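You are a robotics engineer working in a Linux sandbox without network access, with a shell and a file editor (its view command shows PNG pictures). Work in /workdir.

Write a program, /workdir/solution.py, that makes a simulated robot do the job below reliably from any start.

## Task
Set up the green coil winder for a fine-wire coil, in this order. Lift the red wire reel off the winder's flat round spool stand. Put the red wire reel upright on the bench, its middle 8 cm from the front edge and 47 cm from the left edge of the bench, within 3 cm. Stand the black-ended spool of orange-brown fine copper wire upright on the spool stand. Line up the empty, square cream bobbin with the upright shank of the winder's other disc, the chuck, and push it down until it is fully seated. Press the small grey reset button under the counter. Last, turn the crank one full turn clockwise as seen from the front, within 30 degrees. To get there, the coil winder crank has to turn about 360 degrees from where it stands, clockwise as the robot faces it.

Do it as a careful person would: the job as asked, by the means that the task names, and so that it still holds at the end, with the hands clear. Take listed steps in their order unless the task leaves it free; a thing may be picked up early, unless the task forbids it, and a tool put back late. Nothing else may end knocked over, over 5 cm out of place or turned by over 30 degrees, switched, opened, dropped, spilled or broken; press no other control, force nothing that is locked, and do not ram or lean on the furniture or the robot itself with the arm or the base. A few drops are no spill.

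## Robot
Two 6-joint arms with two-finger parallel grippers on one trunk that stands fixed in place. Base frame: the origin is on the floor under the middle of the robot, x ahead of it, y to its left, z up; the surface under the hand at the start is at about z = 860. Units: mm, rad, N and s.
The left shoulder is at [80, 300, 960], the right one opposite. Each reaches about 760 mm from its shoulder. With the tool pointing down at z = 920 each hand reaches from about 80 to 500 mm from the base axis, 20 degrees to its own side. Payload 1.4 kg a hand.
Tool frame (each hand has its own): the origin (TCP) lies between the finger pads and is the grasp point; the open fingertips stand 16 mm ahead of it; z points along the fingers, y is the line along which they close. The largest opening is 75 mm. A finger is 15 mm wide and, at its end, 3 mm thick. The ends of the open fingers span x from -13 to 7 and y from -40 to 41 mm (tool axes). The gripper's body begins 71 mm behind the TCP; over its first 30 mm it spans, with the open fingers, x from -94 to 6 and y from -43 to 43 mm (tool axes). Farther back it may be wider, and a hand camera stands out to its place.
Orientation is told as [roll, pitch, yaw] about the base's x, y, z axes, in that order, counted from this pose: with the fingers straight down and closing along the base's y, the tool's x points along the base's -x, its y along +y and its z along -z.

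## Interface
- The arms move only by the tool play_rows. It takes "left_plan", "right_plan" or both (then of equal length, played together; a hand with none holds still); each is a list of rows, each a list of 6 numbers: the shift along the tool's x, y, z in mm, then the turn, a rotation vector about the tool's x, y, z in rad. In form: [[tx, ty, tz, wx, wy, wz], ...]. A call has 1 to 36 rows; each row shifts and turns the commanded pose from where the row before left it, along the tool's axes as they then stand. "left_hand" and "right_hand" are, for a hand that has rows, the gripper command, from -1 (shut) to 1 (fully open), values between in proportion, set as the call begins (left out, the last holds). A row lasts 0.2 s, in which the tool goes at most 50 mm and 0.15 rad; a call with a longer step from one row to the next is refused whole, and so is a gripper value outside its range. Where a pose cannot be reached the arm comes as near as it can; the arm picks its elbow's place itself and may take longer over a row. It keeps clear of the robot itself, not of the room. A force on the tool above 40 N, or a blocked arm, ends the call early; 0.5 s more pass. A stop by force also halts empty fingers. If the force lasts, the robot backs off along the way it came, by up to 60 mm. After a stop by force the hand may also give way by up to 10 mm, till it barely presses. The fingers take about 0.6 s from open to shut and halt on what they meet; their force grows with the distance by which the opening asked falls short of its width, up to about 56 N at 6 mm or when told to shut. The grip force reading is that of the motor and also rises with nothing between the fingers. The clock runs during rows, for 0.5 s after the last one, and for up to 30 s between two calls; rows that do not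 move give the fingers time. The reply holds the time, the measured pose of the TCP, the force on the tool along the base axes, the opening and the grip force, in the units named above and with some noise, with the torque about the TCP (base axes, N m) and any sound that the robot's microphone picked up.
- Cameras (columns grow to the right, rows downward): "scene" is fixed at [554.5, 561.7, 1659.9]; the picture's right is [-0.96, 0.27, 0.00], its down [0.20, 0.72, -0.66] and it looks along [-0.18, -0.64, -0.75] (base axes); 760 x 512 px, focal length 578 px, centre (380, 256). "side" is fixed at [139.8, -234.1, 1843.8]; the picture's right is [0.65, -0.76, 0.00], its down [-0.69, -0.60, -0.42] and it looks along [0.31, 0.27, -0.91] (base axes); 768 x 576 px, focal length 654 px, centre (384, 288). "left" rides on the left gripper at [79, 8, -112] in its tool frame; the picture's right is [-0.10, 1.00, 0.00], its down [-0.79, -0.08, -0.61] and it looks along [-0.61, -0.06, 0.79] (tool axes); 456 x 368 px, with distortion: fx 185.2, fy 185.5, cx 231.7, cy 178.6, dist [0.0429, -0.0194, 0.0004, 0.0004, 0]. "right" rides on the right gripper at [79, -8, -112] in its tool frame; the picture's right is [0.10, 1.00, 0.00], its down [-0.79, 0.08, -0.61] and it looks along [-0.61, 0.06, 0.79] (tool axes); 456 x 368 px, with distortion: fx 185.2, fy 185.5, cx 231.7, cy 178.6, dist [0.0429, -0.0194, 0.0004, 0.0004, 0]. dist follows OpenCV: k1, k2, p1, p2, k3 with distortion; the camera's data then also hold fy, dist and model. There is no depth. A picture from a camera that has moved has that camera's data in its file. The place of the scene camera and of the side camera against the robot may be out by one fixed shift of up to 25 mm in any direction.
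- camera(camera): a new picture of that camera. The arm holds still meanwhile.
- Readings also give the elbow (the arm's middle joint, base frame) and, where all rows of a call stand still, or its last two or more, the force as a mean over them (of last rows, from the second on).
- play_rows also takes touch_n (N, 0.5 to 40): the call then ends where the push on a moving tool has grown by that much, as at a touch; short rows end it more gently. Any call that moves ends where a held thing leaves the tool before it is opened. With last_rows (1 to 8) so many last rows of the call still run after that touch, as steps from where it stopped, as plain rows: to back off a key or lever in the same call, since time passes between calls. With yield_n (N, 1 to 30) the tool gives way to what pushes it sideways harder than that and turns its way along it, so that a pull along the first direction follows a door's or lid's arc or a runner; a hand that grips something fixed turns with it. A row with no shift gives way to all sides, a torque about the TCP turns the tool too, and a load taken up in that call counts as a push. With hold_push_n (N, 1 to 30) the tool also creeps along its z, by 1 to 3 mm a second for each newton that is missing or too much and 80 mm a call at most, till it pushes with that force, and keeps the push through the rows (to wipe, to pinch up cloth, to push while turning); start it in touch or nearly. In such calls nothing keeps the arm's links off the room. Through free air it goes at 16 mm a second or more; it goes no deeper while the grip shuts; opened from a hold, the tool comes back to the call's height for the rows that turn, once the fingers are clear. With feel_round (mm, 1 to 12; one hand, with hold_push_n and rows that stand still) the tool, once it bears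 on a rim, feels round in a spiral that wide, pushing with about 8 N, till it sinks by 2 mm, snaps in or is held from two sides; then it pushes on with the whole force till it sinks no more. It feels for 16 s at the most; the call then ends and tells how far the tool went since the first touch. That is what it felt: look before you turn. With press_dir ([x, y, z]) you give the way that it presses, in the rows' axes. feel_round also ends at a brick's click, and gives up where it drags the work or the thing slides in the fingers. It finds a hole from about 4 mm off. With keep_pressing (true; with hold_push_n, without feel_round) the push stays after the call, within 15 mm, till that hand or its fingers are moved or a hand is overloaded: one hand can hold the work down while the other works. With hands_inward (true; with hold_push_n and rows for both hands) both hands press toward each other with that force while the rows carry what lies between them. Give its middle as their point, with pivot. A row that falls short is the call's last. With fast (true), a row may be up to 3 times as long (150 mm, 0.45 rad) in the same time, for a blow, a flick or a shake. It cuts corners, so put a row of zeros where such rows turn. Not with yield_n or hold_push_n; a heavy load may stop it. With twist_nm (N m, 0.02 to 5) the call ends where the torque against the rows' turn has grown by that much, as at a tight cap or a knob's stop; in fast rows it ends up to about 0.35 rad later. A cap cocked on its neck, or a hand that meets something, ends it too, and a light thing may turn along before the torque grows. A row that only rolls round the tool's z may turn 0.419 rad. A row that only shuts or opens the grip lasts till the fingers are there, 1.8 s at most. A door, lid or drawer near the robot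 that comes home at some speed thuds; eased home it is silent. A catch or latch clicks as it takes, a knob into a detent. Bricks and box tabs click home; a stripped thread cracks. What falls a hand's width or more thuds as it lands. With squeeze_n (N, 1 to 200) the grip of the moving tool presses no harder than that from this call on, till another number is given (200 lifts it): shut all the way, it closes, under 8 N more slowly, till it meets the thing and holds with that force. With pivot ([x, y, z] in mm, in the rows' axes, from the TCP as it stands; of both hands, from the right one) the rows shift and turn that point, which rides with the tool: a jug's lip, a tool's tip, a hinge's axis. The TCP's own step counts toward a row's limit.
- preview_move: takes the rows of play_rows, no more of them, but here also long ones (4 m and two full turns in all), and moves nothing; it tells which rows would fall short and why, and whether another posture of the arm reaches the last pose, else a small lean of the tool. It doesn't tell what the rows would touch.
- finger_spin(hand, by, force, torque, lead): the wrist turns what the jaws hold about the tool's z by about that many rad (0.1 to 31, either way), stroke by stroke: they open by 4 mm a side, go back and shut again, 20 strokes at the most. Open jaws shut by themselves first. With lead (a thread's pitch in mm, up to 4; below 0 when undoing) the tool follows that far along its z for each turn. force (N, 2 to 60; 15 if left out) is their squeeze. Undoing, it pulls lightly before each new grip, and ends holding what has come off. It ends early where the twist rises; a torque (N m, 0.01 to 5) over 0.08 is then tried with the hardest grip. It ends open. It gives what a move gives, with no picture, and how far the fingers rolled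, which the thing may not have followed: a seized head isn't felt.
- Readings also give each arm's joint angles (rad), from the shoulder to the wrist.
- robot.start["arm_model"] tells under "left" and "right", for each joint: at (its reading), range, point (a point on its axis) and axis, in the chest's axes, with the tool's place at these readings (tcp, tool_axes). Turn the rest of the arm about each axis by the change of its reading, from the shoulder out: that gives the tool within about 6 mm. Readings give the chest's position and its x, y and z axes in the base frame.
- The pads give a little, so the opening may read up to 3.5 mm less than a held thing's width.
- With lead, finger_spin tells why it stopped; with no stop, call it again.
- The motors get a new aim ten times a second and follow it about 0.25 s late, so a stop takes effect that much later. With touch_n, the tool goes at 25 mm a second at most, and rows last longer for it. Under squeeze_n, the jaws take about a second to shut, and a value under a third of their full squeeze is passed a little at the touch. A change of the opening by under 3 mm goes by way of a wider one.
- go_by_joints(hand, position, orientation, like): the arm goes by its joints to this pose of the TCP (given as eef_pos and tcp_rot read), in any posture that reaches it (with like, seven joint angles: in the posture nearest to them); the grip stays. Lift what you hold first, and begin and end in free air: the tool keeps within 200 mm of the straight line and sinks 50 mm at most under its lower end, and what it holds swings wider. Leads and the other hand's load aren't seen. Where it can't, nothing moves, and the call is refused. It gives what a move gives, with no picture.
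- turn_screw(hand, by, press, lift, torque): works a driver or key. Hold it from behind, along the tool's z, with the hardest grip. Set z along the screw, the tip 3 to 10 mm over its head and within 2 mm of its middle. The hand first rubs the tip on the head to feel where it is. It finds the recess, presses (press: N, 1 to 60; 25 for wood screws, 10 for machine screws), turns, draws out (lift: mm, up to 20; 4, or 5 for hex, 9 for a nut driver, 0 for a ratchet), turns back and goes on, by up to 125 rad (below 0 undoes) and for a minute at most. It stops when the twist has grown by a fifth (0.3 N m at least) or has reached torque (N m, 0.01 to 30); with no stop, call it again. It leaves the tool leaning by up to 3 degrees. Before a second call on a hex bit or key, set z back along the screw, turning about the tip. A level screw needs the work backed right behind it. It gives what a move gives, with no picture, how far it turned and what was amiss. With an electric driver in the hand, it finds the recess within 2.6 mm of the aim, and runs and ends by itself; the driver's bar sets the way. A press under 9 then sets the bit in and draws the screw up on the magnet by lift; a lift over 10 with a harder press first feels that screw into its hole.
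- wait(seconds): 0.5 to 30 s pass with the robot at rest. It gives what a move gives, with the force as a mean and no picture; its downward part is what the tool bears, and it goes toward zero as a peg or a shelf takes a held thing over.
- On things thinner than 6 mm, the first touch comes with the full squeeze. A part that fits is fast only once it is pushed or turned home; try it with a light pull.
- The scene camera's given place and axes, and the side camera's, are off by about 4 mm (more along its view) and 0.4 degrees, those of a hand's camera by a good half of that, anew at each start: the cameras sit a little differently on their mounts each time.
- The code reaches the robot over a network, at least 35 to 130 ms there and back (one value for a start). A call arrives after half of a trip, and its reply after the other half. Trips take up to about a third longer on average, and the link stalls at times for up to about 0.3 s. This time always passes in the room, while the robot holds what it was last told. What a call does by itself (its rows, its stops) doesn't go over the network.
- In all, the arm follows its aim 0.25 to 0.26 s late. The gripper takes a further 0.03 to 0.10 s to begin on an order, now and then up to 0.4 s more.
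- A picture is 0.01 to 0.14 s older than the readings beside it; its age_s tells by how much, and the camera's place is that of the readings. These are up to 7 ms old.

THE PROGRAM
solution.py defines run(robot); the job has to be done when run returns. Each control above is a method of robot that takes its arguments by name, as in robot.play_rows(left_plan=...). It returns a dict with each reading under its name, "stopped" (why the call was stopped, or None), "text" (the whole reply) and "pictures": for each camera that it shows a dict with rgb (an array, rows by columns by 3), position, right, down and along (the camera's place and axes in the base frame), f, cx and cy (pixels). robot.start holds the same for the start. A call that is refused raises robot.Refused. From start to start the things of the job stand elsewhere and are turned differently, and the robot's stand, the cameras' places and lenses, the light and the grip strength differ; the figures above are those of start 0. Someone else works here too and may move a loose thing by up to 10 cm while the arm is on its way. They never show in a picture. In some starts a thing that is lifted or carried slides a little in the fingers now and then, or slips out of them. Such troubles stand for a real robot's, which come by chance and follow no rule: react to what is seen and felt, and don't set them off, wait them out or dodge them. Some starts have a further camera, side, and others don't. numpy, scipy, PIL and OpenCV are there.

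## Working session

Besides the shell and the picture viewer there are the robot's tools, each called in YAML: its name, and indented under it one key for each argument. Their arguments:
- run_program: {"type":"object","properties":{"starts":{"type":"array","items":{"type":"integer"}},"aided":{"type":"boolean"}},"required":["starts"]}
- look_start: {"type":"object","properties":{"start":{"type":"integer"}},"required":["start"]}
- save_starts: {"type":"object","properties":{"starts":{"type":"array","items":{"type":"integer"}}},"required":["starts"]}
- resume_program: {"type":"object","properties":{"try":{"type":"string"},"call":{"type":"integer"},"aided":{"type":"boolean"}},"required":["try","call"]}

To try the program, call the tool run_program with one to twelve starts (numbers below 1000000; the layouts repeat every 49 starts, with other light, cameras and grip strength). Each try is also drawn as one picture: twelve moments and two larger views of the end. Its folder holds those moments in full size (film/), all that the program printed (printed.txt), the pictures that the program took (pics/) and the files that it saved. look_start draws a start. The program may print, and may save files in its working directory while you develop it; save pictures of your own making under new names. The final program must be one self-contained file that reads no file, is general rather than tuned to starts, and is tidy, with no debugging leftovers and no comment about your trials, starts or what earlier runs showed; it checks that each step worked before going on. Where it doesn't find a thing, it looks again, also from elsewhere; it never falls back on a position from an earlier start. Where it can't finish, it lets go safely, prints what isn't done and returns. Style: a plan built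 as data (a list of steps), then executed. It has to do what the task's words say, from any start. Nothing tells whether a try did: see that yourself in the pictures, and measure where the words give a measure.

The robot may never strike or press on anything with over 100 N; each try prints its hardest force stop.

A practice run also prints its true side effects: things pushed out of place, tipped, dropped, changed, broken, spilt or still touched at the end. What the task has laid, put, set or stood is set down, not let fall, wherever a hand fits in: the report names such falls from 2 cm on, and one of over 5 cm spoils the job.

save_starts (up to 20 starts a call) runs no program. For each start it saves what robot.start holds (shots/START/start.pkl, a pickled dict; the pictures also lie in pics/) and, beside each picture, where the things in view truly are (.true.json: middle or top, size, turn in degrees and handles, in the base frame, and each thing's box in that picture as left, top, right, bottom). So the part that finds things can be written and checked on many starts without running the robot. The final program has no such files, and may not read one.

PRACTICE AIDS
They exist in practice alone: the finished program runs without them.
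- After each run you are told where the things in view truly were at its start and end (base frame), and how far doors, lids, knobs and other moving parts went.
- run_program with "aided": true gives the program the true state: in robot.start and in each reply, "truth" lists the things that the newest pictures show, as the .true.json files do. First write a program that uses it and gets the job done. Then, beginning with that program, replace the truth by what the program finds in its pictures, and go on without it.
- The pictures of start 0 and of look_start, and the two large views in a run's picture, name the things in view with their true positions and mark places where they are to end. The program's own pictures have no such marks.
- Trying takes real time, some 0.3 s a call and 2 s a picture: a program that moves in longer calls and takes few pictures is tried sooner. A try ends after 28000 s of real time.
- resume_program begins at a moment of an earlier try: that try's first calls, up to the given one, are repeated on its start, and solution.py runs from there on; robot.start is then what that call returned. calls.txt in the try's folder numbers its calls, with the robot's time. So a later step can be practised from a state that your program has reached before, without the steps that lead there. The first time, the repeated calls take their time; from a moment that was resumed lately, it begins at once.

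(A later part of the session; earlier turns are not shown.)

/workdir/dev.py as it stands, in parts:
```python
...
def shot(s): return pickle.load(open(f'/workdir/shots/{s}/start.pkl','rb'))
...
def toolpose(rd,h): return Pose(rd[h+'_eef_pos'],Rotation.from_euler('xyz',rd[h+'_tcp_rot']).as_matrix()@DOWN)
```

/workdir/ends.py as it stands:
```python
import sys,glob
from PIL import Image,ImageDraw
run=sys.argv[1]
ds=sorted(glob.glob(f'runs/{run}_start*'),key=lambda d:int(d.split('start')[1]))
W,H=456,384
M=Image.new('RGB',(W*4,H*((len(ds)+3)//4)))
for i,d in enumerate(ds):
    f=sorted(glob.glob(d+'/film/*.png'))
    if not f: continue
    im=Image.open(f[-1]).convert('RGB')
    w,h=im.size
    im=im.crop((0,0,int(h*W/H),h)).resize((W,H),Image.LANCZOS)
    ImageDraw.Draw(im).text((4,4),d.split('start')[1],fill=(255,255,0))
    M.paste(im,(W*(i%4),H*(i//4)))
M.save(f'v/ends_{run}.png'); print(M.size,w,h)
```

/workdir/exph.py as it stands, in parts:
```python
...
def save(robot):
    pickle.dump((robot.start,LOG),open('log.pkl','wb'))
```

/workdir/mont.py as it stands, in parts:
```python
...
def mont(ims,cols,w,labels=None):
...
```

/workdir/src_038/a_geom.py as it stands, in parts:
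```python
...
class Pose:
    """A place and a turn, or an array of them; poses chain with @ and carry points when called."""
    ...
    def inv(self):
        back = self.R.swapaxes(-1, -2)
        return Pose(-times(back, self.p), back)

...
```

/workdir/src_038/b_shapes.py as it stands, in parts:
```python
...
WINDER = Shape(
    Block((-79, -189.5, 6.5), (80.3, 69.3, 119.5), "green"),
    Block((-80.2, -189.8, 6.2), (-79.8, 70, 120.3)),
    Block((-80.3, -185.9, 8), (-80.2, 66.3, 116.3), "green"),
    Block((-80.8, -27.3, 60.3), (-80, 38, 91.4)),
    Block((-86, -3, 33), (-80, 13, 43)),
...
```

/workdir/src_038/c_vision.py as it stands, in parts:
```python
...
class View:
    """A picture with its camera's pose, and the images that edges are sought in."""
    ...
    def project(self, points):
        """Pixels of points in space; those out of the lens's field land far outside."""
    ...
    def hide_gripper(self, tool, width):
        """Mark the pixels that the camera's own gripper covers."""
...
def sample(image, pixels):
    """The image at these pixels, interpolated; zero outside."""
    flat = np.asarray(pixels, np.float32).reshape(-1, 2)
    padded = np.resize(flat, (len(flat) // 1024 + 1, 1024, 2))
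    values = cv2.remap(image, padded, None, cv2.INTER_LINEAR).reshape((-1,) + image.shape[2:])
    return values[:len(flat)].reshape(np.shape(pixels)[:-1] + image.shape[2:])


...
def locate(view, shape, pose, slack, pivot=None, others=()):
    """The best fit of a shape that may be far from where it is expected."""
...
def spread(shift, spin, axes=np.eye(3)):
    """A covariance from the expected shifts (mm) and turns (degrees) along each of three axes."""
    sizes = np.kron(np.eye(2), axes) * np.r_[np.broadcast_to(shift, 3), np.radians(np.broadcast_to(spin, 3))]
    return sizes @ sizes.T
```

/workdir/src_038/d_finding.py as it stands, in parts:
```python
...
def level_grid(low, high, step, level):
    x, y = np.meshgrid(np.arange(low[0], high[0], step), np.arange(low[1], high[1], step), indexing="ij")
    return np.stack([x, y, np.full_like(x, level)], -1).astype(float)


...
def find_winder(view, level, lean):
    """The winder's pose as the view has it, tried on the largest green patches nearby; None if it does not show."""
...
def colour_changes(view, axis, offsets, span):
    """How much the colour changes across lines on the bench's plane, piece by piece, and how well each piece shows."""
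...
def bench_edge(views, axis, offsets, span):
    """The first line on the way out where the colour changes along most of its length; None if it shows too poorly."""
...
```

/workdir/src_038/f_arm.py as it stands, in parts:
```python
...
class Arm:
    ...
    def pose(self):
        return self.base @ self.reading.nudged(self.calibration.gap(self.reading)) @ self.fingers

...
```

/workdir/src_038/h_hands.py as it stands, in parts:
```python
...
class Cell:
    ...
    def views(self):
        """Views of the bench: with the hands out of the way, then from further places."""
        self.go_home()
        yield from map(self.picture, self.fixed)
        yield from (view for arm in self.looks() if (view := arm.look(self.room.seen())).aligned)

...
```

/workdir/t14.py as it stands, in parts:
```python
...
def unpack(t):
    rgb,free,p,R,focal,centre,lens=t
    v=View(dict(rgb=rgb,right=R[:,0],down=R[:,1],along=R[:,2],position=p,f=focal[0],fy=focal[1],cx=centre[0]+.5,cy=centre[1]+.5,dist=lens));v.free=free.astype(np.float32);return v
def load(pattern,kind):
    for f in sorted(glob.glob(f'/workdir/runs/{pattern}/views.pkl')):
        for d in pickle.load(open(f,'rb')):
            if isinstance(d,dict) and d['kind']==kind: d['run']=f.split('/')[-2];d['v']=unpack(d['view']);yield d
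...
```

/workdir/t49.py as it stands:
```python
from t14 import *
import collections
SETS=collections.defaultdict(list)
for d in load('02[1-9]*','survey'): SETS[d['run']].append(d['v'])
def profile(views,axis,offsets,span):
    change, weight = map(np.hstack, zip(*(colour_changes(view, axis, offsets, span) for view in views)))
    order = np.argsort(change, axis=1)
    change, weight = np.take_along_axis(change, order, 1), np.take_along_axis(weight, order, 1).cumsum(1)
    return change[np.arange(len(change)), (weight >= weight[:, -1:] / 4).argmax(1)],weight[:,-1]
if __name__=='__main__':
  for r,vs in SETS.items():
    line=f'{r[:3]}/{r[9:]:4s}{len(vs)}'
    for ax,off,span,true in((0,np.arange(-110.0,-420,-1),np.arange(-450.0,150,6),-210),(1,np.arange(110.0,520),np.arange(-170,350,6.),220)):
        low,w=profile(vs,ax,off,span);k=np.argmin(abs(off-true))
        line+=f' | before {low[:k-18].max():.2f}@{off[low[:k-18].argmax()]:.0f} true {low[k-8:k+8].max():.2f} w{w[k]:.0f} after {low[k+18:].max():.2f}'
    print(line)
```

```bash
cd /workdir; cat runs/039_start244/calls.txt | awk '{printf "%s:%s:%s ", $1,$2,substr($4,1,4)}'; cat src/e_linkage.py
```

```text
1:2.0:play 2:4.5:play 3:6.5:play 4:8.9:play 5:9.0:came 6:9.2:came 7:10.4:came 8:10.6:came 9:10.8:came 10:11.2:came 11:18.4:play 12:22.5:play 13:22.6:came 14:25.9:play 15:26.0:came 16:28.3:play 17:30.1:play 18:30.2:came 19:32.1:play 20:33.1:play 21:34.6:play 22:36.3:play 23:38.3:play 24:39.3:play 25:39.4:came 26:44.9:play 27:45.0:came 28:48.8:play 29:48.9:came 30:50.7:play 31:51.9:play 32:52.0:came 33:54.7:play 34:55.6:go_b 35:57.8:play 36:57.9:came 37:61.3:play 38:61.4:came 39:63.2:play 40:64.4:play 41:64.5:came 42:67.1:play 43:68.1:go_b 44:70.3:play 45:70.5:came 46:73.8:play 47:73.9:came 48:75.7:play 49:76.7:play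 50:76.8:came 51:79.4:play 52:80.2:go_b 53:82.4:play 54:82.5:came 55:85.4:play 56:85.5:came 57:87.2:play 58:87.4:came 59:90.0:play 60:90.9:go_b 61:93.1:play 62:93.2:came 63:96.4:play 64:96.5:came 65:98.3:play 66:99.5:play 67:99.6:came 68:102.5:play 69:103.4:go_b 70:105.6:play 71:105.8:came 72:108.6:play 73:108.8:came 74:110.6:play 75:111.8:play 76:112.0:came 77:114.8:play 78:115.6:go_b 79:117.8:play 80:118.0:came 81:121.1:play 82:121.3:came 83:123.0:play 84:124.1:play 85:124.2:came 86:127.0:play 87:127.8:go_b 88:130.0:play 89:130.1:came 90:132.9:play 91:133.0:came 92:134.7:play 93:135.9:play 94:136.1:came 95:138.8:play 96:139.7:go_b 97:141.9:play 98:142.0:came 99:144.9:play 100:145.0:came 101:146.9:play 102:147.9:play 103:148.0:came 104:150.8:play 105:151.6:go_b 106:153.9:play 107:154.0:came 108:157.2:play 109:157.3:came 110:159.1:play 111:160.3:play 112:160.4:came 113:163.1:play 114:164.1:go_b 115:166.3:play 116:166.4:came 117:172.2:play 118:172.3:came 119:174.4:play 120:175.6:play 121:175.8:came 122:177.3:play 123:177.4:came 124:179.8:play 125:180.8:go_b 126:183.0:play 127:183.1:came 128:188.2:play 129:188.3:came 130:190.0:play 131:191.4:play 132:191.5:came 133:193.8:play 134:194.8:go_b 135:197.0:play 136:197.1:came 137:202.1:play 138:202.2:came 139:204.0:play 140:205.4:play 141:206.4:play 142:206.6:came 143:208.9:play 144:209.7:go_b 145:211.9:play 

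# ---------------------------------------------------------------- the arms

class Linkage:
    """One arm's geometry: a turn about the vertical, three parallel hinges, a swivel and a roll."""

    def __init__(self, start, hand):
        model, used = start["arm_model"][hand], [0, 1, 3, 4, 5, 6]
        chest = Pose(start["chest position"], np.transpose(start["chest axes"]))
        tool = chest @ Pose(model["tcp"], nearest_rotation(np.transpose(model["tool_axes"])))
        points, axes = chest(model["point"])[used], (np.array(model["axis"]) @ chest.R.T)[used]
        wrist = points[5] + axes[5] * dot(points[4] - points[5], axes[5])
        self.wrist = tool.inv(wrist)
        self.foot = np.r_[points[0, :2], points[1, 2]]
        self.lengths = np.linalg.norm(np.diff([self.foot, *points[1:4], wrist], axis=0), axis=1)
        angles, _, own_axes, _ = self.posture(tool)
        ends = (np.array(model["range"])[used].T - np.array(model["at"])[used]) * np.sign(dot(axes, own_axes))
        self.low, self.high = angles + ends.min(0), angles + ends.max(0)

    def posture(self, tool):
        """Joint angles, points on the axes, the axes, and the reach to spare, for any number of tool poses."""
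        offset, upper, fore, link = self.lengths
        wrist, fingers = tool.p + tool.R @ self.wrist, tool.R[..., 2]
        out = unit((wrist - self.foot) * [1, 1, 0])
        side = np.cross(UP, out)
        swivel = unit(np.cross(fingers, side))
        last = np.cross(side, swivel)
        shoulder, hinge = self.foot + offset * out, wrist - link * last
        span = np.linalg.norm(hinge - shoulder, axis=-1)
        rise = np.arctan2((hinge - shoulder)[..., 2], dot(hinge - shoulder, out))
        first = rise + np.arccos(np.clip((span ** 2 + upper ** 2 - fore ** 2) / (2 * span * upper), -1, 1))
        second = rise - np.arccos(np.clip((span ** 2 + fore ** 2 - upper ** 2) / (2 * span * fore), -1, 1))
        elbow = shoulder + upper * (np.cos(first)[..., None] * out + np.sin(first)[..., None] * UP)
        angles = np.stack([np.arctan2(out[..., 1], out[..., 0]), -first, first - second,
                           second - np.arctan2(last[..., 2], dot(last, out)),
                           np.arcsin(np.clip(dot(fingers, side), -1, 1)),
                           np.arctan2(dot(swivel, tool.R[..., 1]), -dot(swivel, tool.R[..., 0]))], -1)
        points = np.stack([self.foot + 0 * out, shoulder, elbow, hinge, wrist, wrist], -2)
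        axes = np.stack([UP + 0 * out, side, side, side, swivel, fingers], -2)
        return angles, points, axes, upper + fore - span

    def room(self, tool):
        """How far the poses are from the arm's limits, in mm of reach or half degrees of a joint."""
        angles, _, _, spare = self.posture(tool)
        return np.minimum(spare, 2 * np.degrees(np.minimum(angles - self.low, self.high - angles).min(-1)))

    def state(self, tool):
        """The joint angles, the Jacobian and the torques of the arm's own weight (N m)."""
        angles, points, axes, _ = self.posture(tool)
        middles = (points[..., 1:, :] + np.concatenate([points[..., 2:, :], tool.p[..., None, :]], -2)) / 2
        weights = np.triu(np.tile([13, 10, 4, 3.5, 6.5], (6, 1)), -1) / 1000
        torques = dot(np.cross(UP, weights @ middles - weights.sum(1)[:, None] * points), axes)
        jacobian = np.concatenate([np.cross(axes, tool.p[..., None, :] - points), axes], -1).swapaxes(-1, -2)
        return angles, jacobian, torques


class Calibration:
    """A Kalman filter for the gap between the pose that an arm reads and the one that it has.

    Its state holds joint offsets, sag under weight, a shift of the base, a shift and turn of the
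    tool, and a local rest that fades as the joints move on.
    """

    SIZES = np.r_[np.radians([1.5, 2.5, 3, 3, 2.5, 3.5]), np.radians([0.01, 0.1, 0.3, 0.4, 1.0, 0.1]),
                  [12] * 3, [3] * 3, np.radians([0.4] * 3), [1.3] * 3, np.radians([0.3] * 3)]
    LOCAL = np.arange(len(SIZES)) >= 21

    def __init__(self, link, reading):
        self.link, self.angles = link, link.state(reading)[0]
        self.mean, self.covariance = np.zeros(len(self.SIZES)), np.eye(len(self.SIZES))
        self.learn(reading, np.linalg.inv(spread(14, 4)), np.zeros(6))

    def terms(self, reading):
        """How each part of the state moves the tool, and how much of each is left at this reading."""
        angles, jacobian, torques = self.link.state(reading)
        outer = np.broadcast_to(np.eye(6), jacobian.shape)
        own = np.zeros(jacobian.shape)
        own[..., :3, :3] = own[..., 3:, 3:] = reading.R
        effect = np.concatenate([jacobian, jacobian * torques[..., None, :], outer[..., :3], own, outer], -1)
        left = np.exp(-np.linalg.norm(angles - self.angles, axis=-1) / 1.2 - 0.03)
        return effect * self.SIZES, np.where(self.LOCAL, left[..., None], 1.0)

    def gap(self, reading):
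        effect, left = self.terms(reading)
        return times(effect, left * self.mean)

    def doubt(self, reading):
        """The covariance of that gap."""
        effect, left = self.terms(reading)
        return effect @ (self.covariance * np.outer(left, left) + np.diag(1 - left ** 2)) @ effect.T

    def learn(self, reading, information, pull):
        """Take in a measurement of the gap's error, in information form."""
        effect, left = self.terms(reading)
        prior = self.covariance * np.outer(left, left) + np.diag(1 - left ** 2)
        self.covariance = np.linalg.inv(np.linalg.inv(prior) + effect.T @ information @ effect)
        self.mean = left * self.mean + self.covariance @ effect.T @ pull
        self.angles = self.link.state(reading)[0]
```

View /workdir/runs/039_start244/film.png

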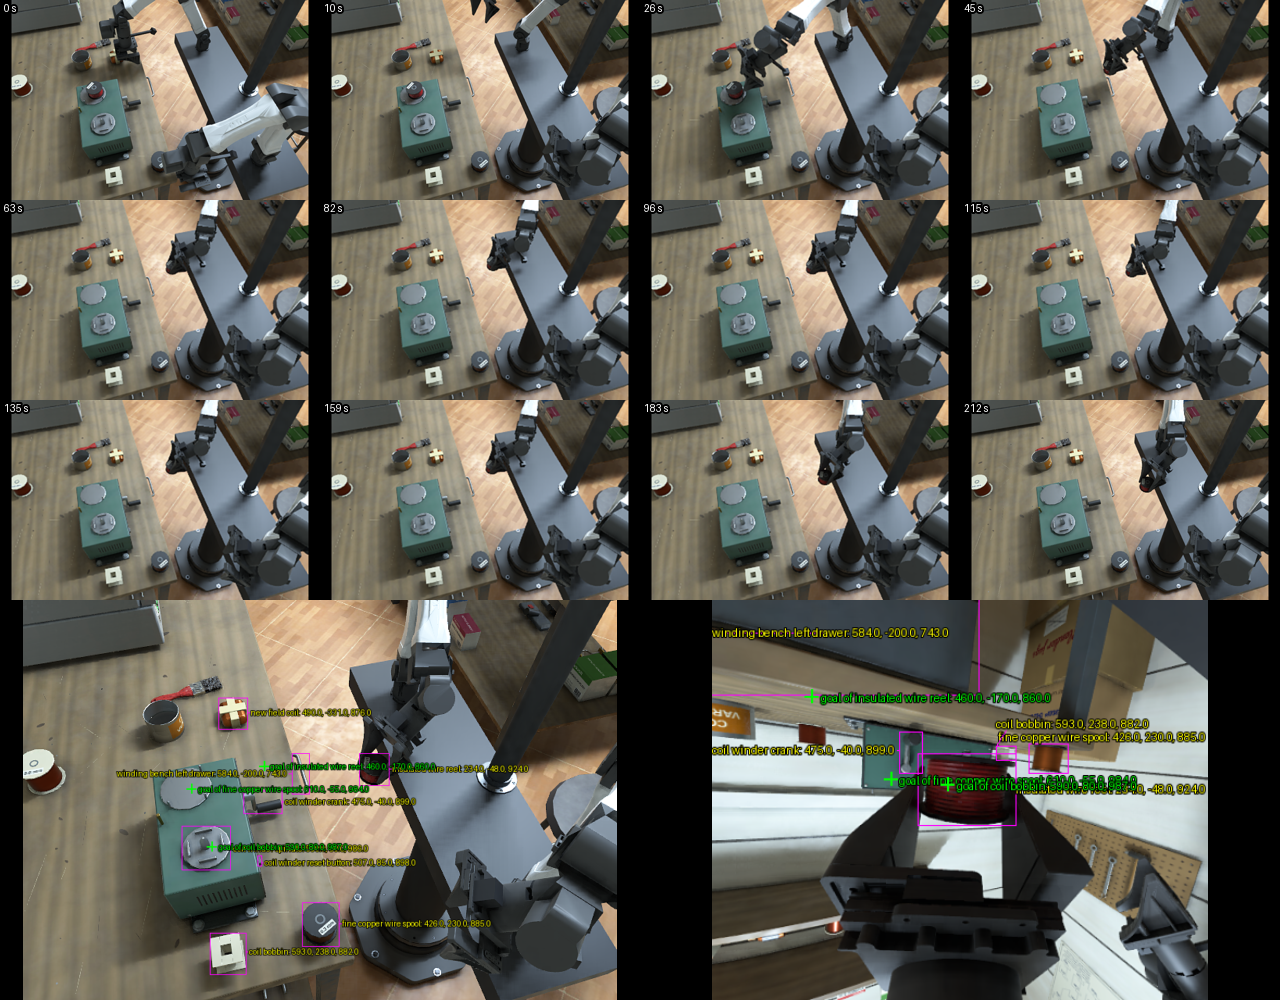

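```bash
cd /workdir && cat src/d_finding.py; ls runs/039_start244/pics | head -24 | tr '\n' ' '; cat dev.py; cat t14.py
```

```text
# ---------------------------------------------------------------- finding things

def level_grid(low, high, step, level):
    x, y = np.meshgrid(np.arange(low[0], high[0], step), np.arange(low[1], high[1], step), indexing="ij")
    return np.stack([x, y, np.full_like(x, level)], -1).astype(float)


def patches(view, paint, size, grid, count):
    """The points of a level grid at which the clearest patches of a paint and size are seen."""
    step = grid[1, 0, 0] - grid[0, 0, 0]
    marked = sample(view.shows(paint), view.project(grid))
    blob = cv2.GaussianBlur(marked, (0, 0), size / step / 4) - cv2.GaussianBlur(marked, (0, 0), size / step / 1.5)
    peaks = (blob > 0.03) & (blob == cv2.dilate(blob, np.ones((int(size / step / 2) | 1,) * 2)))
    return grid[peaks][np.argsort(-blob[peaks])[:count]]


def find_winder(view, level, lean):
    """The winder's pose as the view has it, tried on the largest green patches nearby; None if it does not show."""
    middle, fits = WINDER.parts[0].mid, [Fit(Pose())]
    mask = cv2.morphologyEx((view.shows("green") > 0.7).astype(np.uint8), cv2.MORPH_OPEN, np.ones((5, 5)))
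    outlines = cv2.findContours(mask, cv2.RETR_EXTERNAL, cv2.CHAIN_APPROX_SIMPLE)[0]
    for outline in sorted(outlines, key=cv2.contourArea, reverse=True)[:3]:
        m = cv2.moments(cv2.convexHull(outline))
        spot = view.on_level([m["m10"] / m["m00"], m["m01"] / m["m00"]], level + middle[2])[0]
        if np.linalg.norm(spot[:2]) < 1200:
            fits.append(locate(view, WINDER, Pose(spot - middle), spread((30, 30, 18), (lean, lean, 4)), spot))
    best = max(fits, key=lambda f: f.merit)
    return best.pose if best.support > 0.48 and best.count > 80 else None


def likeness(view, thing, found, others=()):
    """How well the picture shows the thing at a fitted pose, in outline and in paint; about 0.5 when clearly."""
    span = np.linspace(-0.8, 0.8, 36) * thing.width
    pixels = view.project(found.pose.p + (np.stack(np.meshgrid(span, span), -1).reshape(-1, 2) @ view.pose.R.T[:2]))
    pixels = pixels[sample(view.free, pixels) > 0.99]
    if len(pixels) < 200:
        return 0.0
    rays = view.rays(pixels)
    far, part = thing.shape.hit(found.pose.inv(view.pose.p), rays @ found.pose.R)
    painted = np.array([p.paint == thing.paint for p in thing.shape.parts] + [False])[part]
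    for other, place in others:
        painted &= other.hit(place.inv(view.pose.p), rays @ place.R)[0] > far
    if min(painted.sum(), (part < 0).sum(), (part > 0).sum()) < 30:
        return 0.0
    shown = sample(view.shows(thing.paint), pixels)
    contrast = max(shown[painted].mean() - shown[part < 0].mean(), 0)
    if thing.paint != "cream":
        contrast *= 1 - np.median(sample(view.shows("cream"), pixels[part > 0]))
    return found.support * np.sqrt(contrast)


def resemblance(view, thing, place, slack, others):
    """How much the view shows the thing near a pose, and its pose there."""
    found = locate(view, thing.shape, place, slack, others=others)
    return likeness(view, thing, found, others), found.pose


def recognise(view, thing, point, fallen, others):
    """How much the view shows the thing resting near a point, and its pose. One that has fallen may lean or lie."""
    yaws, spin = ((0, 45), 20) if thing.square else ((0,), 0.1)
    rests = [(1.0, thing.on(point, yaw), spread((14, 14, 2), (1.5, 1.5, spin))) for yaw in yaws]
    if fallen:
        rests += [(0.92, thing.on(point + 6 * UP, yaw), spread((14, 14, 5), (15, 15, spin))) for yaw in yaws]
        rests += [(0.92, thing.on(point, yaw, True), spread((14, 14, 3), (4, 4, 15))) for yaw in range(0, 180, 30)]
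    found = [(odds, *resemblance(view, thing, place, slack, others)) for odds, place, slack in rests]
    return max(found, key=lambda one: one[0] * one[1])[1:]


def search(view, thing, level, low, high, fallen, others):
    """The poses in which the thing seems to rest on a level."""
    rise = thing.height * (0.8 if thing.square else 0.3)
    points = patches(view, thing.paint, thing.width, level_grid(low, high, 4, level + rise), 3) - rise * UP
    found = (recognise(view, thing, point, fallen, others) for point in points)
    return [place for score, place in found if score > 0.3]


def label_vote(view, thing, place, others):
    """1 if the view shows the label to be on the end that the pose has as its top, -1 if on the other, else 0."""
    facing = unit(view.pose.p - place.p) @ place.R[:, 2]
    end = np.sign(facing) * thing.height / 2
    ring = [(r * np.cos(a), r * np.sin(a), end) for r in (13, 17, 21) for a in spaced(np.pi, 0.1)]
    if thing.square or abs(facing) < 0.35 or not in_sight(view, place(ring), others).all():
        return 0
    dark, bright = np.percentile(sample(view.soft, view.project(place(ring))).mean(1) + 20, [40, 92])
    return np.sign(facing) * (int(bright > 1.3 * dark) - int(bright < 1.15 * dark))


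def colour_changes(view, axis, offsets, span):
    """How much the colour changes across lines on the bench's plane, piece by piece, and how well each piece shows."""
    grid = np.zeros((len(offsets), len(span), 3))
    grid[..., axis], grid[..., 1 - axis] = offsets[:, None], span
    pixels = view.project(grid)
    seen = (sample(view.free, pixels) > 0.99) & (HOUSING.hit(view.pose.p, unit(grid - view.pose.p))[1] < 0)
    colour = np.log(sample(view.soft, pixels) + 10)
    colour += 2 * (colour - colour.mean(2, keepdims=True))
    change = np.linalg.norm(cv2.filter2D(colour, -1, np.sign(np.arange(-8.0, 9))[:, None] / 8), axis=2)
    area = np.abs(np.linalg.det(np.stack(np.gradient(pixels, axis=(0, 1)), -1)))
    return cv2.dilate(change, np.ones((5, 1))), cv2.erode(seen.astype(np.uint8), np.ones((17, 1))) * np.minimum(area, 6)


def bench_edge(views, axis, offsets, span):
    """The first line on the way out where the colour changes along most of its length; None if it shows too poorly."""
    change, weight = map(np.hstack, zip(*(colour_changes(view, axis, offsets, span) for view in views)))
    order = np.argsort(change, axis=1)
    change, weight = np.take_along_axis(change, order, 1), np.take_along_axis(weight, order, 1).cumsum(1)
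    low = change[np.arange(len(change)), (weight >= weight[:, -1:] / 4).argmax(1)]
    first = np.argmax(low > 0.18)
    if low[first] <= 0.18 or weight[first, -1] < 80:
        return None
    return np.average(offsets[first:first + 16], weights=low[first:first + 16] ** 4)


def turned_to(views, shape, placed, angles, period, others):
    """The angle, from these on, at which a part that turns fits clearly best; None if there is none."""
    axis = unit(placed(0).gap(placed(1))[3:])

    def fitted(angle, reaches):
        found = fit(views, shape, placed(angle), spread(1.0, 0.2 + 6 * np.abs(axis)), reaches, others=others)
        return angle + np.degrees(placed(angle).gap(found.pose)[3:] @ axis), found.merit

    ends, merits = np.transpose([fitted(angle, (5, 3, 2)) for angle in angles])
    best = ends[merits.argmax()]
    rival = merits[np.abs(wrapped(ends - best, period)) > 15].max(initial=0)
    return fitted(best, (2, 1.5, 1.5))[0] if merits.max() > max(3.1, 1.25 * rival) else None
000_left.json 000_left.png 000_right.json 000_right.png 000_scene.json 000_scene.png 000_side.json 000_side.png 006_scene.json 006_scene.png 007_side.json 007_side.png 008_scene.json 008_scene.png 009_side.json 009_side.png 010_left.json 010_left.png 011_right.json 011_right.png 015_right.json 015_right.png 018_right.json 018_right.png import pickle,glob,os,sys,time
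for _f in sorted(glob.glob('/workdir/src/*.py')): exec(compile(open(_f).read(),_f,'exec'),globals())
from tab import truth
from mont import mont
np.set_printoptions(precision=2,suppress=True,linewidth=200)
def shot(s): return pickle.load(open(f'/workdir/shots/{s}/start.pkl','rb'))
def worigin(T): return np.array(T['winder chuck']['top'])-[0,0,127]
def dots(im,uv,col=(255,255,0),sc=1,r=1):
    for u in (np.asarray(uv)+.5)*sc-.5:
        if np.isfinite(u).all() and abs(u).max()<1e4: cv2.circle(im,(int(u[0]*16),int(u[1]*16)),int(r*16),col,-1,cv2.LINE_AA,4)
    return im
def big(rgb,sc): return cv2.resize(rgb,None,fx=sc,fy=sc,interpolation=cv2.INTER_CUBIC)
def toolpose(rd,h): return Pose(rd[h+'_eef_pos'],Rotation.from_euler('xyz',rd[h+'_tcp_rot']).as_matrix()@DOWN)
from dev import *
TH={t.name:t for t in (REEL,SPOOL,BOBBIN)}
def unpack(t):
    rgb,free,p,R,focal,centre,lens=t
    v=View(dict(rgb=rgb,right=R[:,0],down=R[:,1],along=R[:,2],position=p,f=focal[0],fy=focal[1],cx=centre[0]+.5,cy=centre[1]+.5,dist=lens));v.free=free.astype(np.float32);return v
def load(pattern,kind):
    for f in sorted(glob.glob(f'/workdir/runs/{pattern}/views.pkl')):
        for d in pickle.load(open(f,'rb')):
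            if isinstance(d,dict) and d['kind']==kind: d['run']=f.split('/')[-2];d['v']=unpack(d['view']);yield d
def crop(v,th,pose,sc=4,draw=True,half=62,img=None):
    c=v.project(pose.p);im=big((v.rgb if img is None else img).astype(np.uint8),sc)
    if draw: dots(im,v.project(visible_edges(v,th.shape,pose,[(WINDER,Pose())])[0]),(255,0,0),sc,1.2)
    x,y=np.clip(c,half,[456-half,368-half]).astype(int);return im[(y-half)*sc:(y+half)*sc,(x-half)*sc:(x+half)*sc][::-1,::-1]
```

```bash
cd /workdir && sed -n 1,95p src/c_vision.py; grep -l bench_edge t*.py; ls -la edges.pkl; ls shots | wc -l; du -sh runs shots; df -h . | tail -1; nproc
```

```text
# ---------------------------------------------------------------- pictures

class View:
    """A picture with its camera's pose, and the images that edges are sought in."""

    def __init__(self, picture):
        self.rgb = np.asarray(picture["rgb"], np.float32)
        axes = np.array([picture["right"], picture["down"], picture["along"]], float).T
        self.pose = Pose(picture["position"], nearest_rotation(axes))
        self.focal = np.array([picture["f"], picture.get("fy", picture["f"])])
        self.centre = np.array([picture["cx"], picture["cy"]]) - 0.5
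        self.lens = np.array(picture.get("dist", np.zeros(5)), float)
        self.free = np.ones(self.rgb.shape[:2], np.float32)
        soft = cv2.GaussianBlur(self.rgb, (0, 0), 0.7)
        light = cv2.GaussianBlur(self.rgb.mean(2), (0, 0), 3.0) + 15
        hue = soft @ np.array([-0.62, 1.0, -0.38], np.float32)
        self.soft, self.hue = soft, hue / (soft.mean(2) + 15)
        self.hue_slope = np.dstack(slopes(cv2.GaussianBlur(hue, (0, 0), 0.8))) / light[..., None]
        yellow = cv2.GaussianBlur(soft @ np.array([0.5, 0.5, -1.0], np.float32), (0, 0), 0.7)
        gx, gy = slopes(np.dstack([soft / 3 ** 0.5, 2 * yellow]).astype(np.float32))
        self.tensor = np.dstack([(gx * gx - gy * gy).sum(2), 2 * (gx * gy).sum(2)]) / light[..., None] ** 2

    def project(self, points):
        """Pixels of points in space; those out of the lens's field land far outside."""
        c = self.pose.inv(points)
        xy = c[..., :2] / np.maximum(c[..., 2:], 1e-3)
        x, y = xy[..., 0], xy[..., 1]
        r2 = np.minimum(x * x + y * y, 3.0)
        k1, k2, p1, p2 = self.lens[:4]
        skew = np.stack([2 * p1 * x * y + p2 * (r2 + 2 * x * x), p1 * (r2 + 2 * y * y) + 2 * p2 * x * y], -1)
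        return np.clip((xy * (1 + k1 * r2 + k2 * r2 * r2)[..., None] + skew) * self.focal + self.centre, -9e3, 9e3)

    def rays(self, pixels):
        xy = (np.asarray(pixels, float).reshape(-1, 1, 2) - self.centre) / self.focal
        xy = cv2.undistortPoints(xy, np.eye(3), self.lens).reshape(-1, 2)
        return unit(np.c_[xy, np.ones(len(xy))]) @ self.pose.R.T

    def on_level(self, pixels, level):
        rays = self.rays(pixels)
        return self.pose.p + rays * ((level - self.pose.p[2]) / rays[:, 2:])

    def hide_gripper(self, tool, width):
        """Mark the pixels that the camera's own gripper covers."""
        body = [(x, y, z) for x in (7, -94) for y in (-64, 64) for z in (-66, -118)]
        for corners in (finger(width, -1), finger(width, 1), body):
            pixels = self.project(tool(corners))
            if corners is body:
                pixels = np.r_[pixels, pixels + [0, 400]]
            cv2.fillConvexPoly(self.free, cv2.convexHull(np.round(pixels).astype(np.int32)), 0)
        self.free = cv2.erode(self.free, np.ones((7, 7)))

    def shows(self, paint):
        """How surely each pixel has this paint, from 0 to 1."""
        red, green, blue = np.log(self.soft + 4).transpose(2, 0, 1)
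        warm, yellow = red - green, green - blue
        bright = green - np.median(green[self.free > 0])
        margins = {"green": [(-0.1 - warm) / 0.08, (yellow + 0.1) / 0.1, (0.35 - yellow) / 0.1],
                   "red": [(warm - 0.35) / 0.25, (0.4 - yellow) / 0.15],
                   "orange": [(warm - 0.3) / 0.15, (yellow - 0.4) / 0.25, (yellow - warm + 0.1) / 0.25],
                   "cream": [(0.15 - np.abs(warm)) / 0.05, yellow / 0.05, (0.35 - yellow) / 0.1, bright / 0.5]}
        return np.clip(np.min(margins[paint], axis=0), 0, 1) * self.free

    def edge_strength(self, pixels, normals, hue, vivid):
        """How clear the expected edge is at each pixel, about 1 if good. A vivid paint must show its whole step."""
        nx, ny = normals[..., 0], normals[..., 1]
        tensor, slope = sample(self.tensor, pixels), sample(self.hue_slope, pixels)
        plain = np.sqrt(np.maximum(tensor[..., 0] * (nx * nx - ny * ny) + tensor[..., 1] * 2 * nx * ny, 0)) / 0.08
        across, along = slope[..., 0] * nx + slope[..., 1] * ny, slope[..., 0] * ny - slope[..., 1] * nx
        step = np.maximum(hue * across - 0.7 * np.abs(along), 0)
        painted = np.minimum(plain, step / 0.07) if vivid else plain * np.minimum(step / 0.015, 1)
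        return np.where(hue == 0, plain, painted)


def slopes(image):
    return cv2.Scharr(image, -1, 1, 0) / 32, cv2.Scharr(image, -1, 0, 1) / 32


def sample(image, pixels):
    """The image at these pixels, interpolated; zero outside."""
    flat = np.asarray(pixels, np.float32).reshape(-1, 2)
    padded = np.resize(flat, (len(flat) // 1024 + 1, 1024, 2))
    values = cv2.remap(image, padded, None, cv2.INTER_LINEAR).reshape((-1,) + image.shape[2:])
    return values[:len(flat)].reshape(np.shape(pixels)[:-1] + image.shape[2:])


def in_sight(view, points, others):
    """Which of the points are in the picture, and hidden neither by the gripper nor by the other shapes."""
    seen, sight = sample(view.free, view.project(points)) > 0.99, points - view.pose.p
    for other, place in others:
        seen &= other.hit(place.inv(view.pose.p), unit(sight) @ place.R)[0] > np.linalg.norm(sight, axis=1) - 1
    return seen


t33.py
t51.py
-rw-r--r-- 1 agent agent 2872473 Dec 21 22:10 edges.pkl
49
4.6G	runs
241M	shots
/dev/vda        252G  6.3G   75G   8% /
2
```

```bash
cd /workdir && cat t51.py; cat runs/039_start244/pics/010_left.json | head -c 700; echo; for r in 026 027 028 029 030 031 032 033 034 035 036 037 038 039; do echo $r $(ls -d runs/${r}_* | wc -l) pkl $(ls runs/${r}_*/views.pkl 2>/dev/null | wc -l) pics $(ls runs/${r}_*/pics/00[6-9]_scene.png 2>/dev/null | wc -l); done; cat tab.py mont.py
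```

```text
from t49 import *
for ns in(0,1):
  out=[]
  for r,vs in SETS.items():
    vs=[v for v in vs[:5] if not(ns and v.rgb.shape[1]==768)]
    f=bench_edge(vs, 0, np.arange(-110.0, -420, -1), np.arange(-450.0, 150, 6));l=f and bench_edge(vs, 1, np.arange(140.0, 520), np.arange(f + 40, 350, 6))
    out.append(f'{f and round(f+210)}/{l and round(l-220)}')
  print(*out)
{"position": [154.7, 414.7, 1081.5], "right": [0.555, 0.8292, 0.0672], "down": [0.0713, -0.1279, 0.9892], "along": [0.8288, -0.5442, -0.1301], "f": 185.2, "cx": 231.7, "cy": 178.6, "fy": 185.5, "dist": [0.0429, -0.0194, 0.0004, 0.0004, 0], "model": "radial", "age_s": 0.036}
026 12 pkl 11 pics 0
027 12 pkl 12 pics 0
028 2 pkl 2 pics 0
029 10 pkl 10 pics 0
030 12 pkl 11 pics 0
031 3 pkl 3 pics 0
032 12 pkl 12 pics 0
033 12 pkl 0 pics 0
034 12 pkl 0 pics 0
035 4 pkl 4 pics 0
036 6 pkl 6 pics 0
037 8 pkl 8 pics 0
038 12 pkl 0 pics 24
039 12 pkl 0 pics 24
import json,pickle,glob,os,sys
import numpy as np
def truth(s):
    T={}
    for f in glob.glob(f'shots/{s}/pics/*.true.json'):
        for t in json.load(open(f))['things']:
            T.setdefault(t['name'],t)
    return T
if __name__=='__main__':
  for s in sorted(int(x) for x in os.listdir('shots')):
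    T=truth(s); st=pickle.load(open(f'shots/{s}/start.pkl','rb'))
    g=lambda n,k:(T[n].get(k) if n in T else None)
    print(s,list(st['pictures']),'reel',g('insulated wire reel','centre'),g('insulated wire reel','size'),'spool',g('fine copper wire spool','centre'),g('fine copper wire spool','size'),'bob',g('coil bobbin','centre'),g('coil bobbin','yaw'),g('coil bobbin','size'))
    print('    stand',g('winder spool stand','top'),g('winder spool stand','size'),'chuck',g('winder chuck','top'),g('winder chuck','yaw'),'btn',g('coil winder reset button','handles'),g('coil winder reset button','axis'),'crank',g('coil winder crank','pivot'),g('coil winder crank','handles'),g('coil winder crank','now'),'spin',g('coil winder spindle','now'))
    print('    L',st['left_eef_pos'],'R',st['right_eef_pos'],'chest',st['chest position'],'drawer',g('winding bench left drawer','handles'),g('winding bench left drawer','axis'), 'scene',st['pictures']['scene']['position'], 'side',st['pictures'].get('side',{}).get('position'))
    print('    others',[(n,t.get('centre')) for n,t in T.items() if n not in('insulated wire reel','fine copper wire spool','coil bobbin','winder spool stand','winder chuck','coil winder reset button','coil winder crank','coil winder spindle','winding bench left drawer')])
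import sys,pickle,numpy as np
from PIL import Image,ImageDraw
def mont(ims,cols,w,labels=None):
    ims=[Image.fromarray(i) if isinstance(i,np.ndarray) else i for i in ims]
    h=max(int(i.height*w/i.width) for i in ims)
    rows=(len(ims)+cols-1)//cols
    M=Image.new('RGB',(cols*w,rows*h))
    for k,i in enumerate(ims):
        j=i.resize((w,int(i.height*w/i.width)),Image.LANCZOS)
        if labels: ImageDraw.Draw(j).text((3,3),str(labels[k]),fill=(255,255,0))
        M.paste(j,((k%cols)*w,(k//cols)*h))
    return M
if __name__=='__main__':
    cam=sys.argv[1]; ss=[int(a) for a in sys.argv[3:]]
    mont([pickle.load(open(f'shots/{s}/start.pkl','rb'))['pictures'][cam]['rgb'] for s in ss],3,660,ss).save(sys.argv[2])
```

```bash
cd /workdir && cat > mksurvey.py <<'E'
# builds survey/<run>.pkl: packed survey views in the winder frame (from views.pkl or from a run's pics)
from t14 import *
import json
from PIL import Image
os.makedirs('survey',exist_ok=True)
def pack(v): return (v.rgb.astype(np.uint8),v.free>0,v.pose.p,v.pose.R,v.focal,v.centre,v.lens)
def pic(f):
    d=json.load(open(f[:-4]+'.json'));d['rgb']=np.array(Image.open(f).convert('RGB'));return View(d)
st=shot(0);MOUNT={h:toolpose(st,h).inv@View(st['pictures'][h]).pose for h in('left','right')}
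if __name__=='__main__':
  for d in sorted(glob.glob('runs/0*')):
    r=d.split('/')[1];out=f'survey/{r}.pkl'
    if int(r[:3])<21 or os.path.exists(out): continue
    vs=[]
    if os.path.exists(d+'/views.pkl'):
        try: vs=[x['view'] for x in pickle.load(open(d+'/views.pkl','rb')) if isinstance(x,dict) and x['kind']=='survey']
        except Exception as e: print(r,e)
    else:
        fs=[f for f in sorted(glob.glob(d+'/pics/*.png')) if '/000_' not in f]
        if not fs: continue
        k=next(i for i,f in enumerate(fs) if 'left' in f);fs=fs[k//2:k+2]
        for f in fs:
            v=pic(f);h=f[:-4].split('_')[-1]
            if h in MOUNT:
                P=v.pose;v.pose=MOUNT[h];v.hide_gripper(Pose(),75);v.pose=P
                fd=locate(v,WINDER,Pose(O),spread(20,4),v.pose.p);w=fd.pose if fd.support>.3 else None
            else:
                w=find_winder(v,860,.4)
                if w: O=w.p
            if w: v.pose=w.inv@v.pose;vs.append(pack(v))
    if vs: pickle.dump(vs,open(out,'wb'))
E
time python mksurvey.py; ls survey | wc -l
cat > t70.py <<'E'
from t14 import *
def sets(p='*'):
    for f in sorted(glob.glob(f'survey/{p}.pkl')): yield f[7:-4],[unpack(t) for t in pickle.load(open(f,'rb'))]
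def profile(views,axis,offsets,span,q=.25):
    change, weight = map(np.hstack, zip(*(colour_changes(view, axis, offsets, span) for view in views)))
    order = np.argsort(change, axis=1)
    change, weight = np.take_along_axis(change, order, 1), np.take_along_axis(weight, order, 1).cumsum(1)
    return change[np.arange(len(change)), (weight >= weight[:, -1:] *q).argmax(1)],weight[:,-1]
FO,FS=np.arange(-110.0, -420, -1), np.arange(-450.0, 150, 6)
LO,LS=np.arange(140.0, 520), np.arange(-170, 350, 6)
if __name__=='__main__':
    rows=[]
    for r,vs in sets():
        f,_=profile(vs,0,FO,FS);l,_=profile(vs,1,LO,LS)
        rows.append((r,len(vs),bench_edge(vs,0,FO,FS),f[abs(FO+210)<6].max(),f[FO>-198].max(),l[abs(LO-220)<6].max(),l[LO<208].max()))
    for k,name in((3,'front peak'),(-4,'front noise'),(5,'left peak'),(-6,'left noise')):
        print(name,[(x[0][:3]+'_'+x[0][9:],round(float(x[abs(k)]),2)) for x in sorted(rows,key=lambda x:np.sign(k)*x[abs(k)])[:9]],'median',np.median([x[abs(k)] for x in rows]))
    print([(x[0],x[2]) for x in rows if not x[2] or abs(x[2]+210)>6])
E
time python t70.py
```

```text
125
front peak [('039_244', 0.21), ('039_242', 0.27), ('038_232', 0.28), ('029_163', 0.29), ('038_231', 0.29), ('036_179', 0.29), ('036_181', 0.3), ('029_164', 0.3), ('032_193', 0.3)] median 0.35367954
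front noise [('029_163', 0.12), ('035_199', 0.12), ('032_199', 0.12), ('023_106', 0.12), ('036_199', 0.11), ('037_112', 0.11), ('029_134', 0.11), ('025_112', 0.11), ('027_161', 0.11)] median 0.099526405
left peak [('029_163', 0.24), ('029_175', 0.27), ('030_175', 0.28), ('029_150', 0.32), ('032_201', 0.33), ('027_143', 0.35), ('029_183', 0.36), ('039_241', 0.36), ('037_3', 0.37)] median 0.5871361
left noise [('028_123', 0.11), ('021_77', 0.1), ('029_175', 0.09), ('030_175', 0.09), ('030_189', 0.08), ('030_134', 0.08), ('029_134', 0.08), ('027_129', 0.08), ('021_79', 0.08)] median 0.043795846
[('038_start231', np.float64(-218.86771029140237))]
real	0m48.073s
user	0m45.032s
sys	0m3.307s

real	0m42.015s
user	0m41.489s
sys	0m0.676s
```

```bash
cd /workdir && cat > t71.py <<'E'
from t70 import *
r=sys.argv[1]
for r,vs in sets(r):
    g=level_grid((-430,-520),(120,330),1.6,0)[::-1,::-1]
    ims=[np.clip(sample(v.rgb*(0.3+.7*v.free[...,None]),v.project(g)),0,255).astype(np.uint8) for v in vs]
    mont(ims,2,540).save('v/a.png')
    for sub in [[0],[1],[2],[3],[0,1],[0,1,2],[0,1,3],[0,1,2,3]]:
        if max(sub)>=len(vs): continue
        f,w=profile([vs[k] for k in sub],0,FO,FS);print(sub,f[::10].round(2),f[abs(FO+210)<6].max().round(2),w[100].round())
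E
python t71.py 039_start244
```

```text
[0] [0.02 0.07 0.06 0.08 0.08 0.05 0.04 0.06 0.06 0.17 0.34 0.05 0.06 0.03 0.05 0.05 0.04 0.04 0.04 0.03 0.04 0.04 0.04 0.04 0.04 0.04 0.04 0.04 0.05 0.49 0.12] 0.35 177.0
[1] [0.03 0.11 0.09 0.09 0.07 0.06 0.07 0.06 0.07 0.07 0.18 0.31 0.65 0.11 0.08 0.07 0.15 0.13 0.15 0.15 0.15 0.13 0.07 0.07 0.05 0.05 0.05 0.05 0.05 0.05 0.05] 0.19 41.0
[2] [0.03 0.07 0.06 0.08 0.08 0.07 0.05 0.06 0.05 0.12 0.41 0.17 0.25 0.74 0.1  0.11 0.17 0.19 0.26 0.4  0.11 0.22 0.23 0.28 0.42 0.29 0.59 0.12 0.11 0.09 0.08] 0.44 53.0
[3] [0.02 0.08 0.07 0.1  0.08 0.07 0.05 0.06 0.06 0.06 0.08 0.27 0.09 0.64 0.56 0.06 0.05 0.06 0.13 0.2  0.13 0.11 0.12 0.13 0.06 0.06 0.07 0.14 0.12 0.14 0.32] 0.27 105.0
[0, 1] [0.03 0.07 0.06 0.08 0.08 0.06 0.05 0.06 0.06 0.15 0.31 0.05 0.07 0.04 0.05 0.05 0.04 0.04 0.05 0.04 0.04 0.04 0.04 0.04 0.04 0.04 0.04 0.04 0.05 0.36 0.09] 0.32 218.0
[0, 1, 2] [0.03 0.07 0.06 0.08 0.08 0.06 0.05 0.06 0.06 0.14 0.32 0.07 0.09 0.06 0.05 0.06 0.05 0.06 0.06 0.06 0.06 0.06 0.06 0.06 0.06 0.06 0.06 0.06 0.06 0.16 0.09] 0.32 271.0
[0, 1, 3] [0.03 0.07 0.07 0.09 0.08 0.06 0.05 0.06 0.06 0.1  0.16 0.1  0.08 0.07 0.06 0.05 0.05 0.05 0.06 0.05 0.05 0.06 0.05 0.05 0.05 0.05 0.04 0.05 0.06 0.26 0.1 ] 0.2 323.0
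[0, 1, 2, 3] [0.03 0.07 0.07 0.09 0.08 0.06 0.05 0.06 0.06 0.11 0.18 0.11 0.09 0.08 0.07 0.06 0.05 0.06 0.08 0.06 0.07 0.07 0.07 0.07 0.06 0.06 0.06 0.06 0.07 0.16 0.09] 0.21 376.0
```

View /workdir/v/a.png

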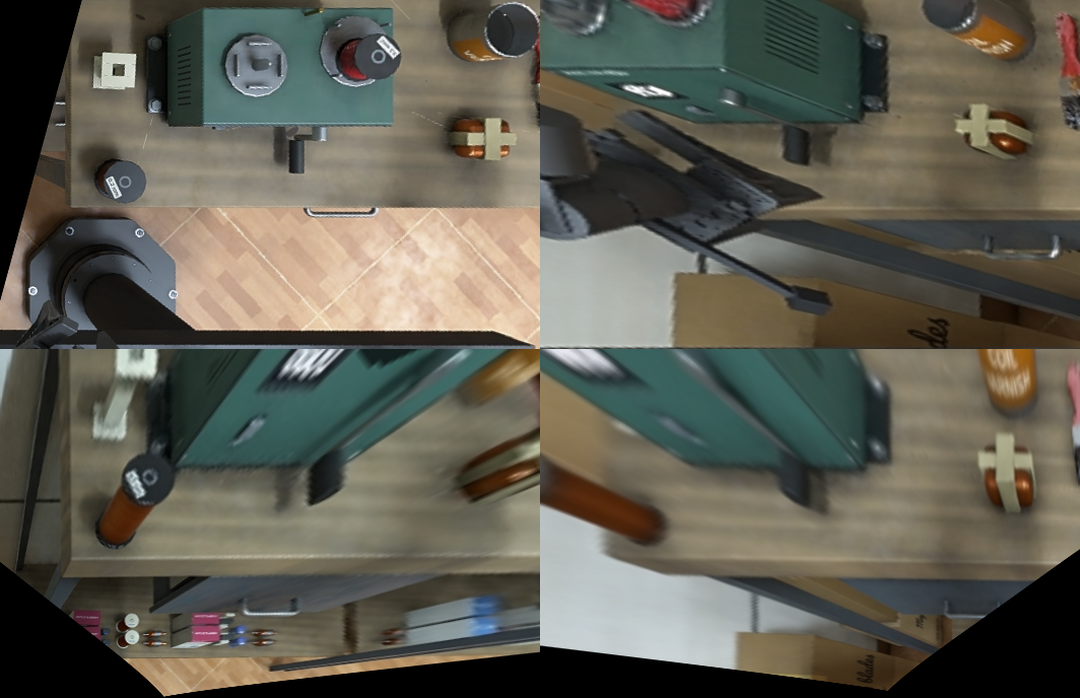

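```bash
cd /workdir; cat > t72.py <<'E'
from t70 import *
if not os.path.exists('/tmp/cc.pkl'):
    D={r:[(('scene' if v.rgb.shape[1]>500 and k==0 else 'side' if v.rgb.shape[1]>500 else 'hand'),[tuple(a.astype(np.float16) for a in colour_changes(v,ax,o,s)) for ax,o,s in((0,FO,FS),(1,LO,LS))]) for k,v in enumerate(vs)] for r,vs in sets()}
    pickle.dump(D,open('/tmp/cc.pkl','wb'))
D=pickle.load(open('/tmp/cc.pkl','rb'))
def quant(change,weight,q=.25):
    change,weight=change.astype(float),weight.astype(float)
    order = np.argsort(change, axis=1)
    change, weight = np.take_along_axis(change, order, 1), np.take_along_axis(weight, order, 1).cumsum(1)
    return change[np.arange(len(change)), (weight >= weight[:, -1:] *q).argmax(1)],weight[:,-1]
if __name__=='__main__':
  for ax,O,T in((0,FO,-210),(1,LO,220)):
    for kind in('scene','side','hand'):
        R=[]
        for r,vs in D.items():
            for k,cc in vs:
                if k!=kind: continue
                low,w=quant(*cc[ax]);near=abs(O-T)<12;inside=abs(O)<abs(T)-20
                i=np.argmax(low*near)
                R.append((w[abs(O-T).argmin()],low[i],O[i]-T,(low*inside*(w>15)).max()))
        R=np.array(R);S=R[R[:,0]>15]
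        print(ax,kind,len(R),len(S),*[f'\n   {n} {np.percentile(S[:,j],[0,2,10,50,90,98,100]).round(2)}' for j,n in enumerate(('weight','peak','err','noise'))] if len(S) else '')
E
time python t72.py
```

```text
0 scene 120 120 
   weight [ 99.71 101.69 119.11 173.97 210.89 248.92 250.65] 
   peak [0.22 0.28 0.35 0.53 0.94 1.   1.01] 
   err [-11.   -11.    -7.1    1.     4.     5.62   6.  ] 
   noise [0.09 0.09 0.1  0.11 0.12 0.13 0.16]
0 side 98 98 
   weight [ 21.1   62.27  85.41 180.27 271.6  298.31 330.11] 
   peak [0.23 0.27 0.37 0.5  0.71 2.34 2.54] 
   err [-11.   -10.06  -8.     1.     5.     6.     7.  ] 
   noise [0.08 0.09 0.1  0.11 0.13 0.23 0.24]
0 hand 261 256 
   weight [ 36.19  37.34  41.27  82.77 128.9  185.41 206.14] 
   peak [0.24 0.26 0.28 0.36 0.45 0.54 0.57] 
   err [-11.   -8.9  -5.   -2.    1.    2.9   4. ] 
   noise [0.07 0.08 0.09 0.1  0.12 0.13 0.15]
1 scene 120 111 
   weight [ 46.93  58.26  67.33 128.71 221.02 270.18 273.94] 
   peak [0.29 0.32 0.38 0.59 0.92 1.07 1.64] 
   err [-7.  -6.  -5.  -2.   1.   6.8  8. ] 
   noise [0.03 0.03 0.03 0.04 0.06 0.12 0.23]
1 side 98 91 
   weight [ 15.9   17.61  38.27 145.13 218.35 270.66 322.71] 
   peak [0.05 0.14 0.25 0.68 1.1  1.42 1.48] 
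   err [-8. -7. -4. -1.  2.  4.  9.] 
   noise [0.03 0.03 0.04 0.04 0.1  0.14 0.15]
1 hand 261 129 
   weight [24.43 26.14 27.31 40.11 54.19 68.52 74.  ] 
   peak [0.2  0.25 0.34 0.54 0.71 0.79 0.8 ] 
   err [-7.   -5.44 -4.   -1.    2.   11.   11.  ] 
   noise [0.02 0.03 0.03 0.04 0.09 0.13 0.18]
real	0m34.081s
user	0m33.599s
sys	0m0.647s
```

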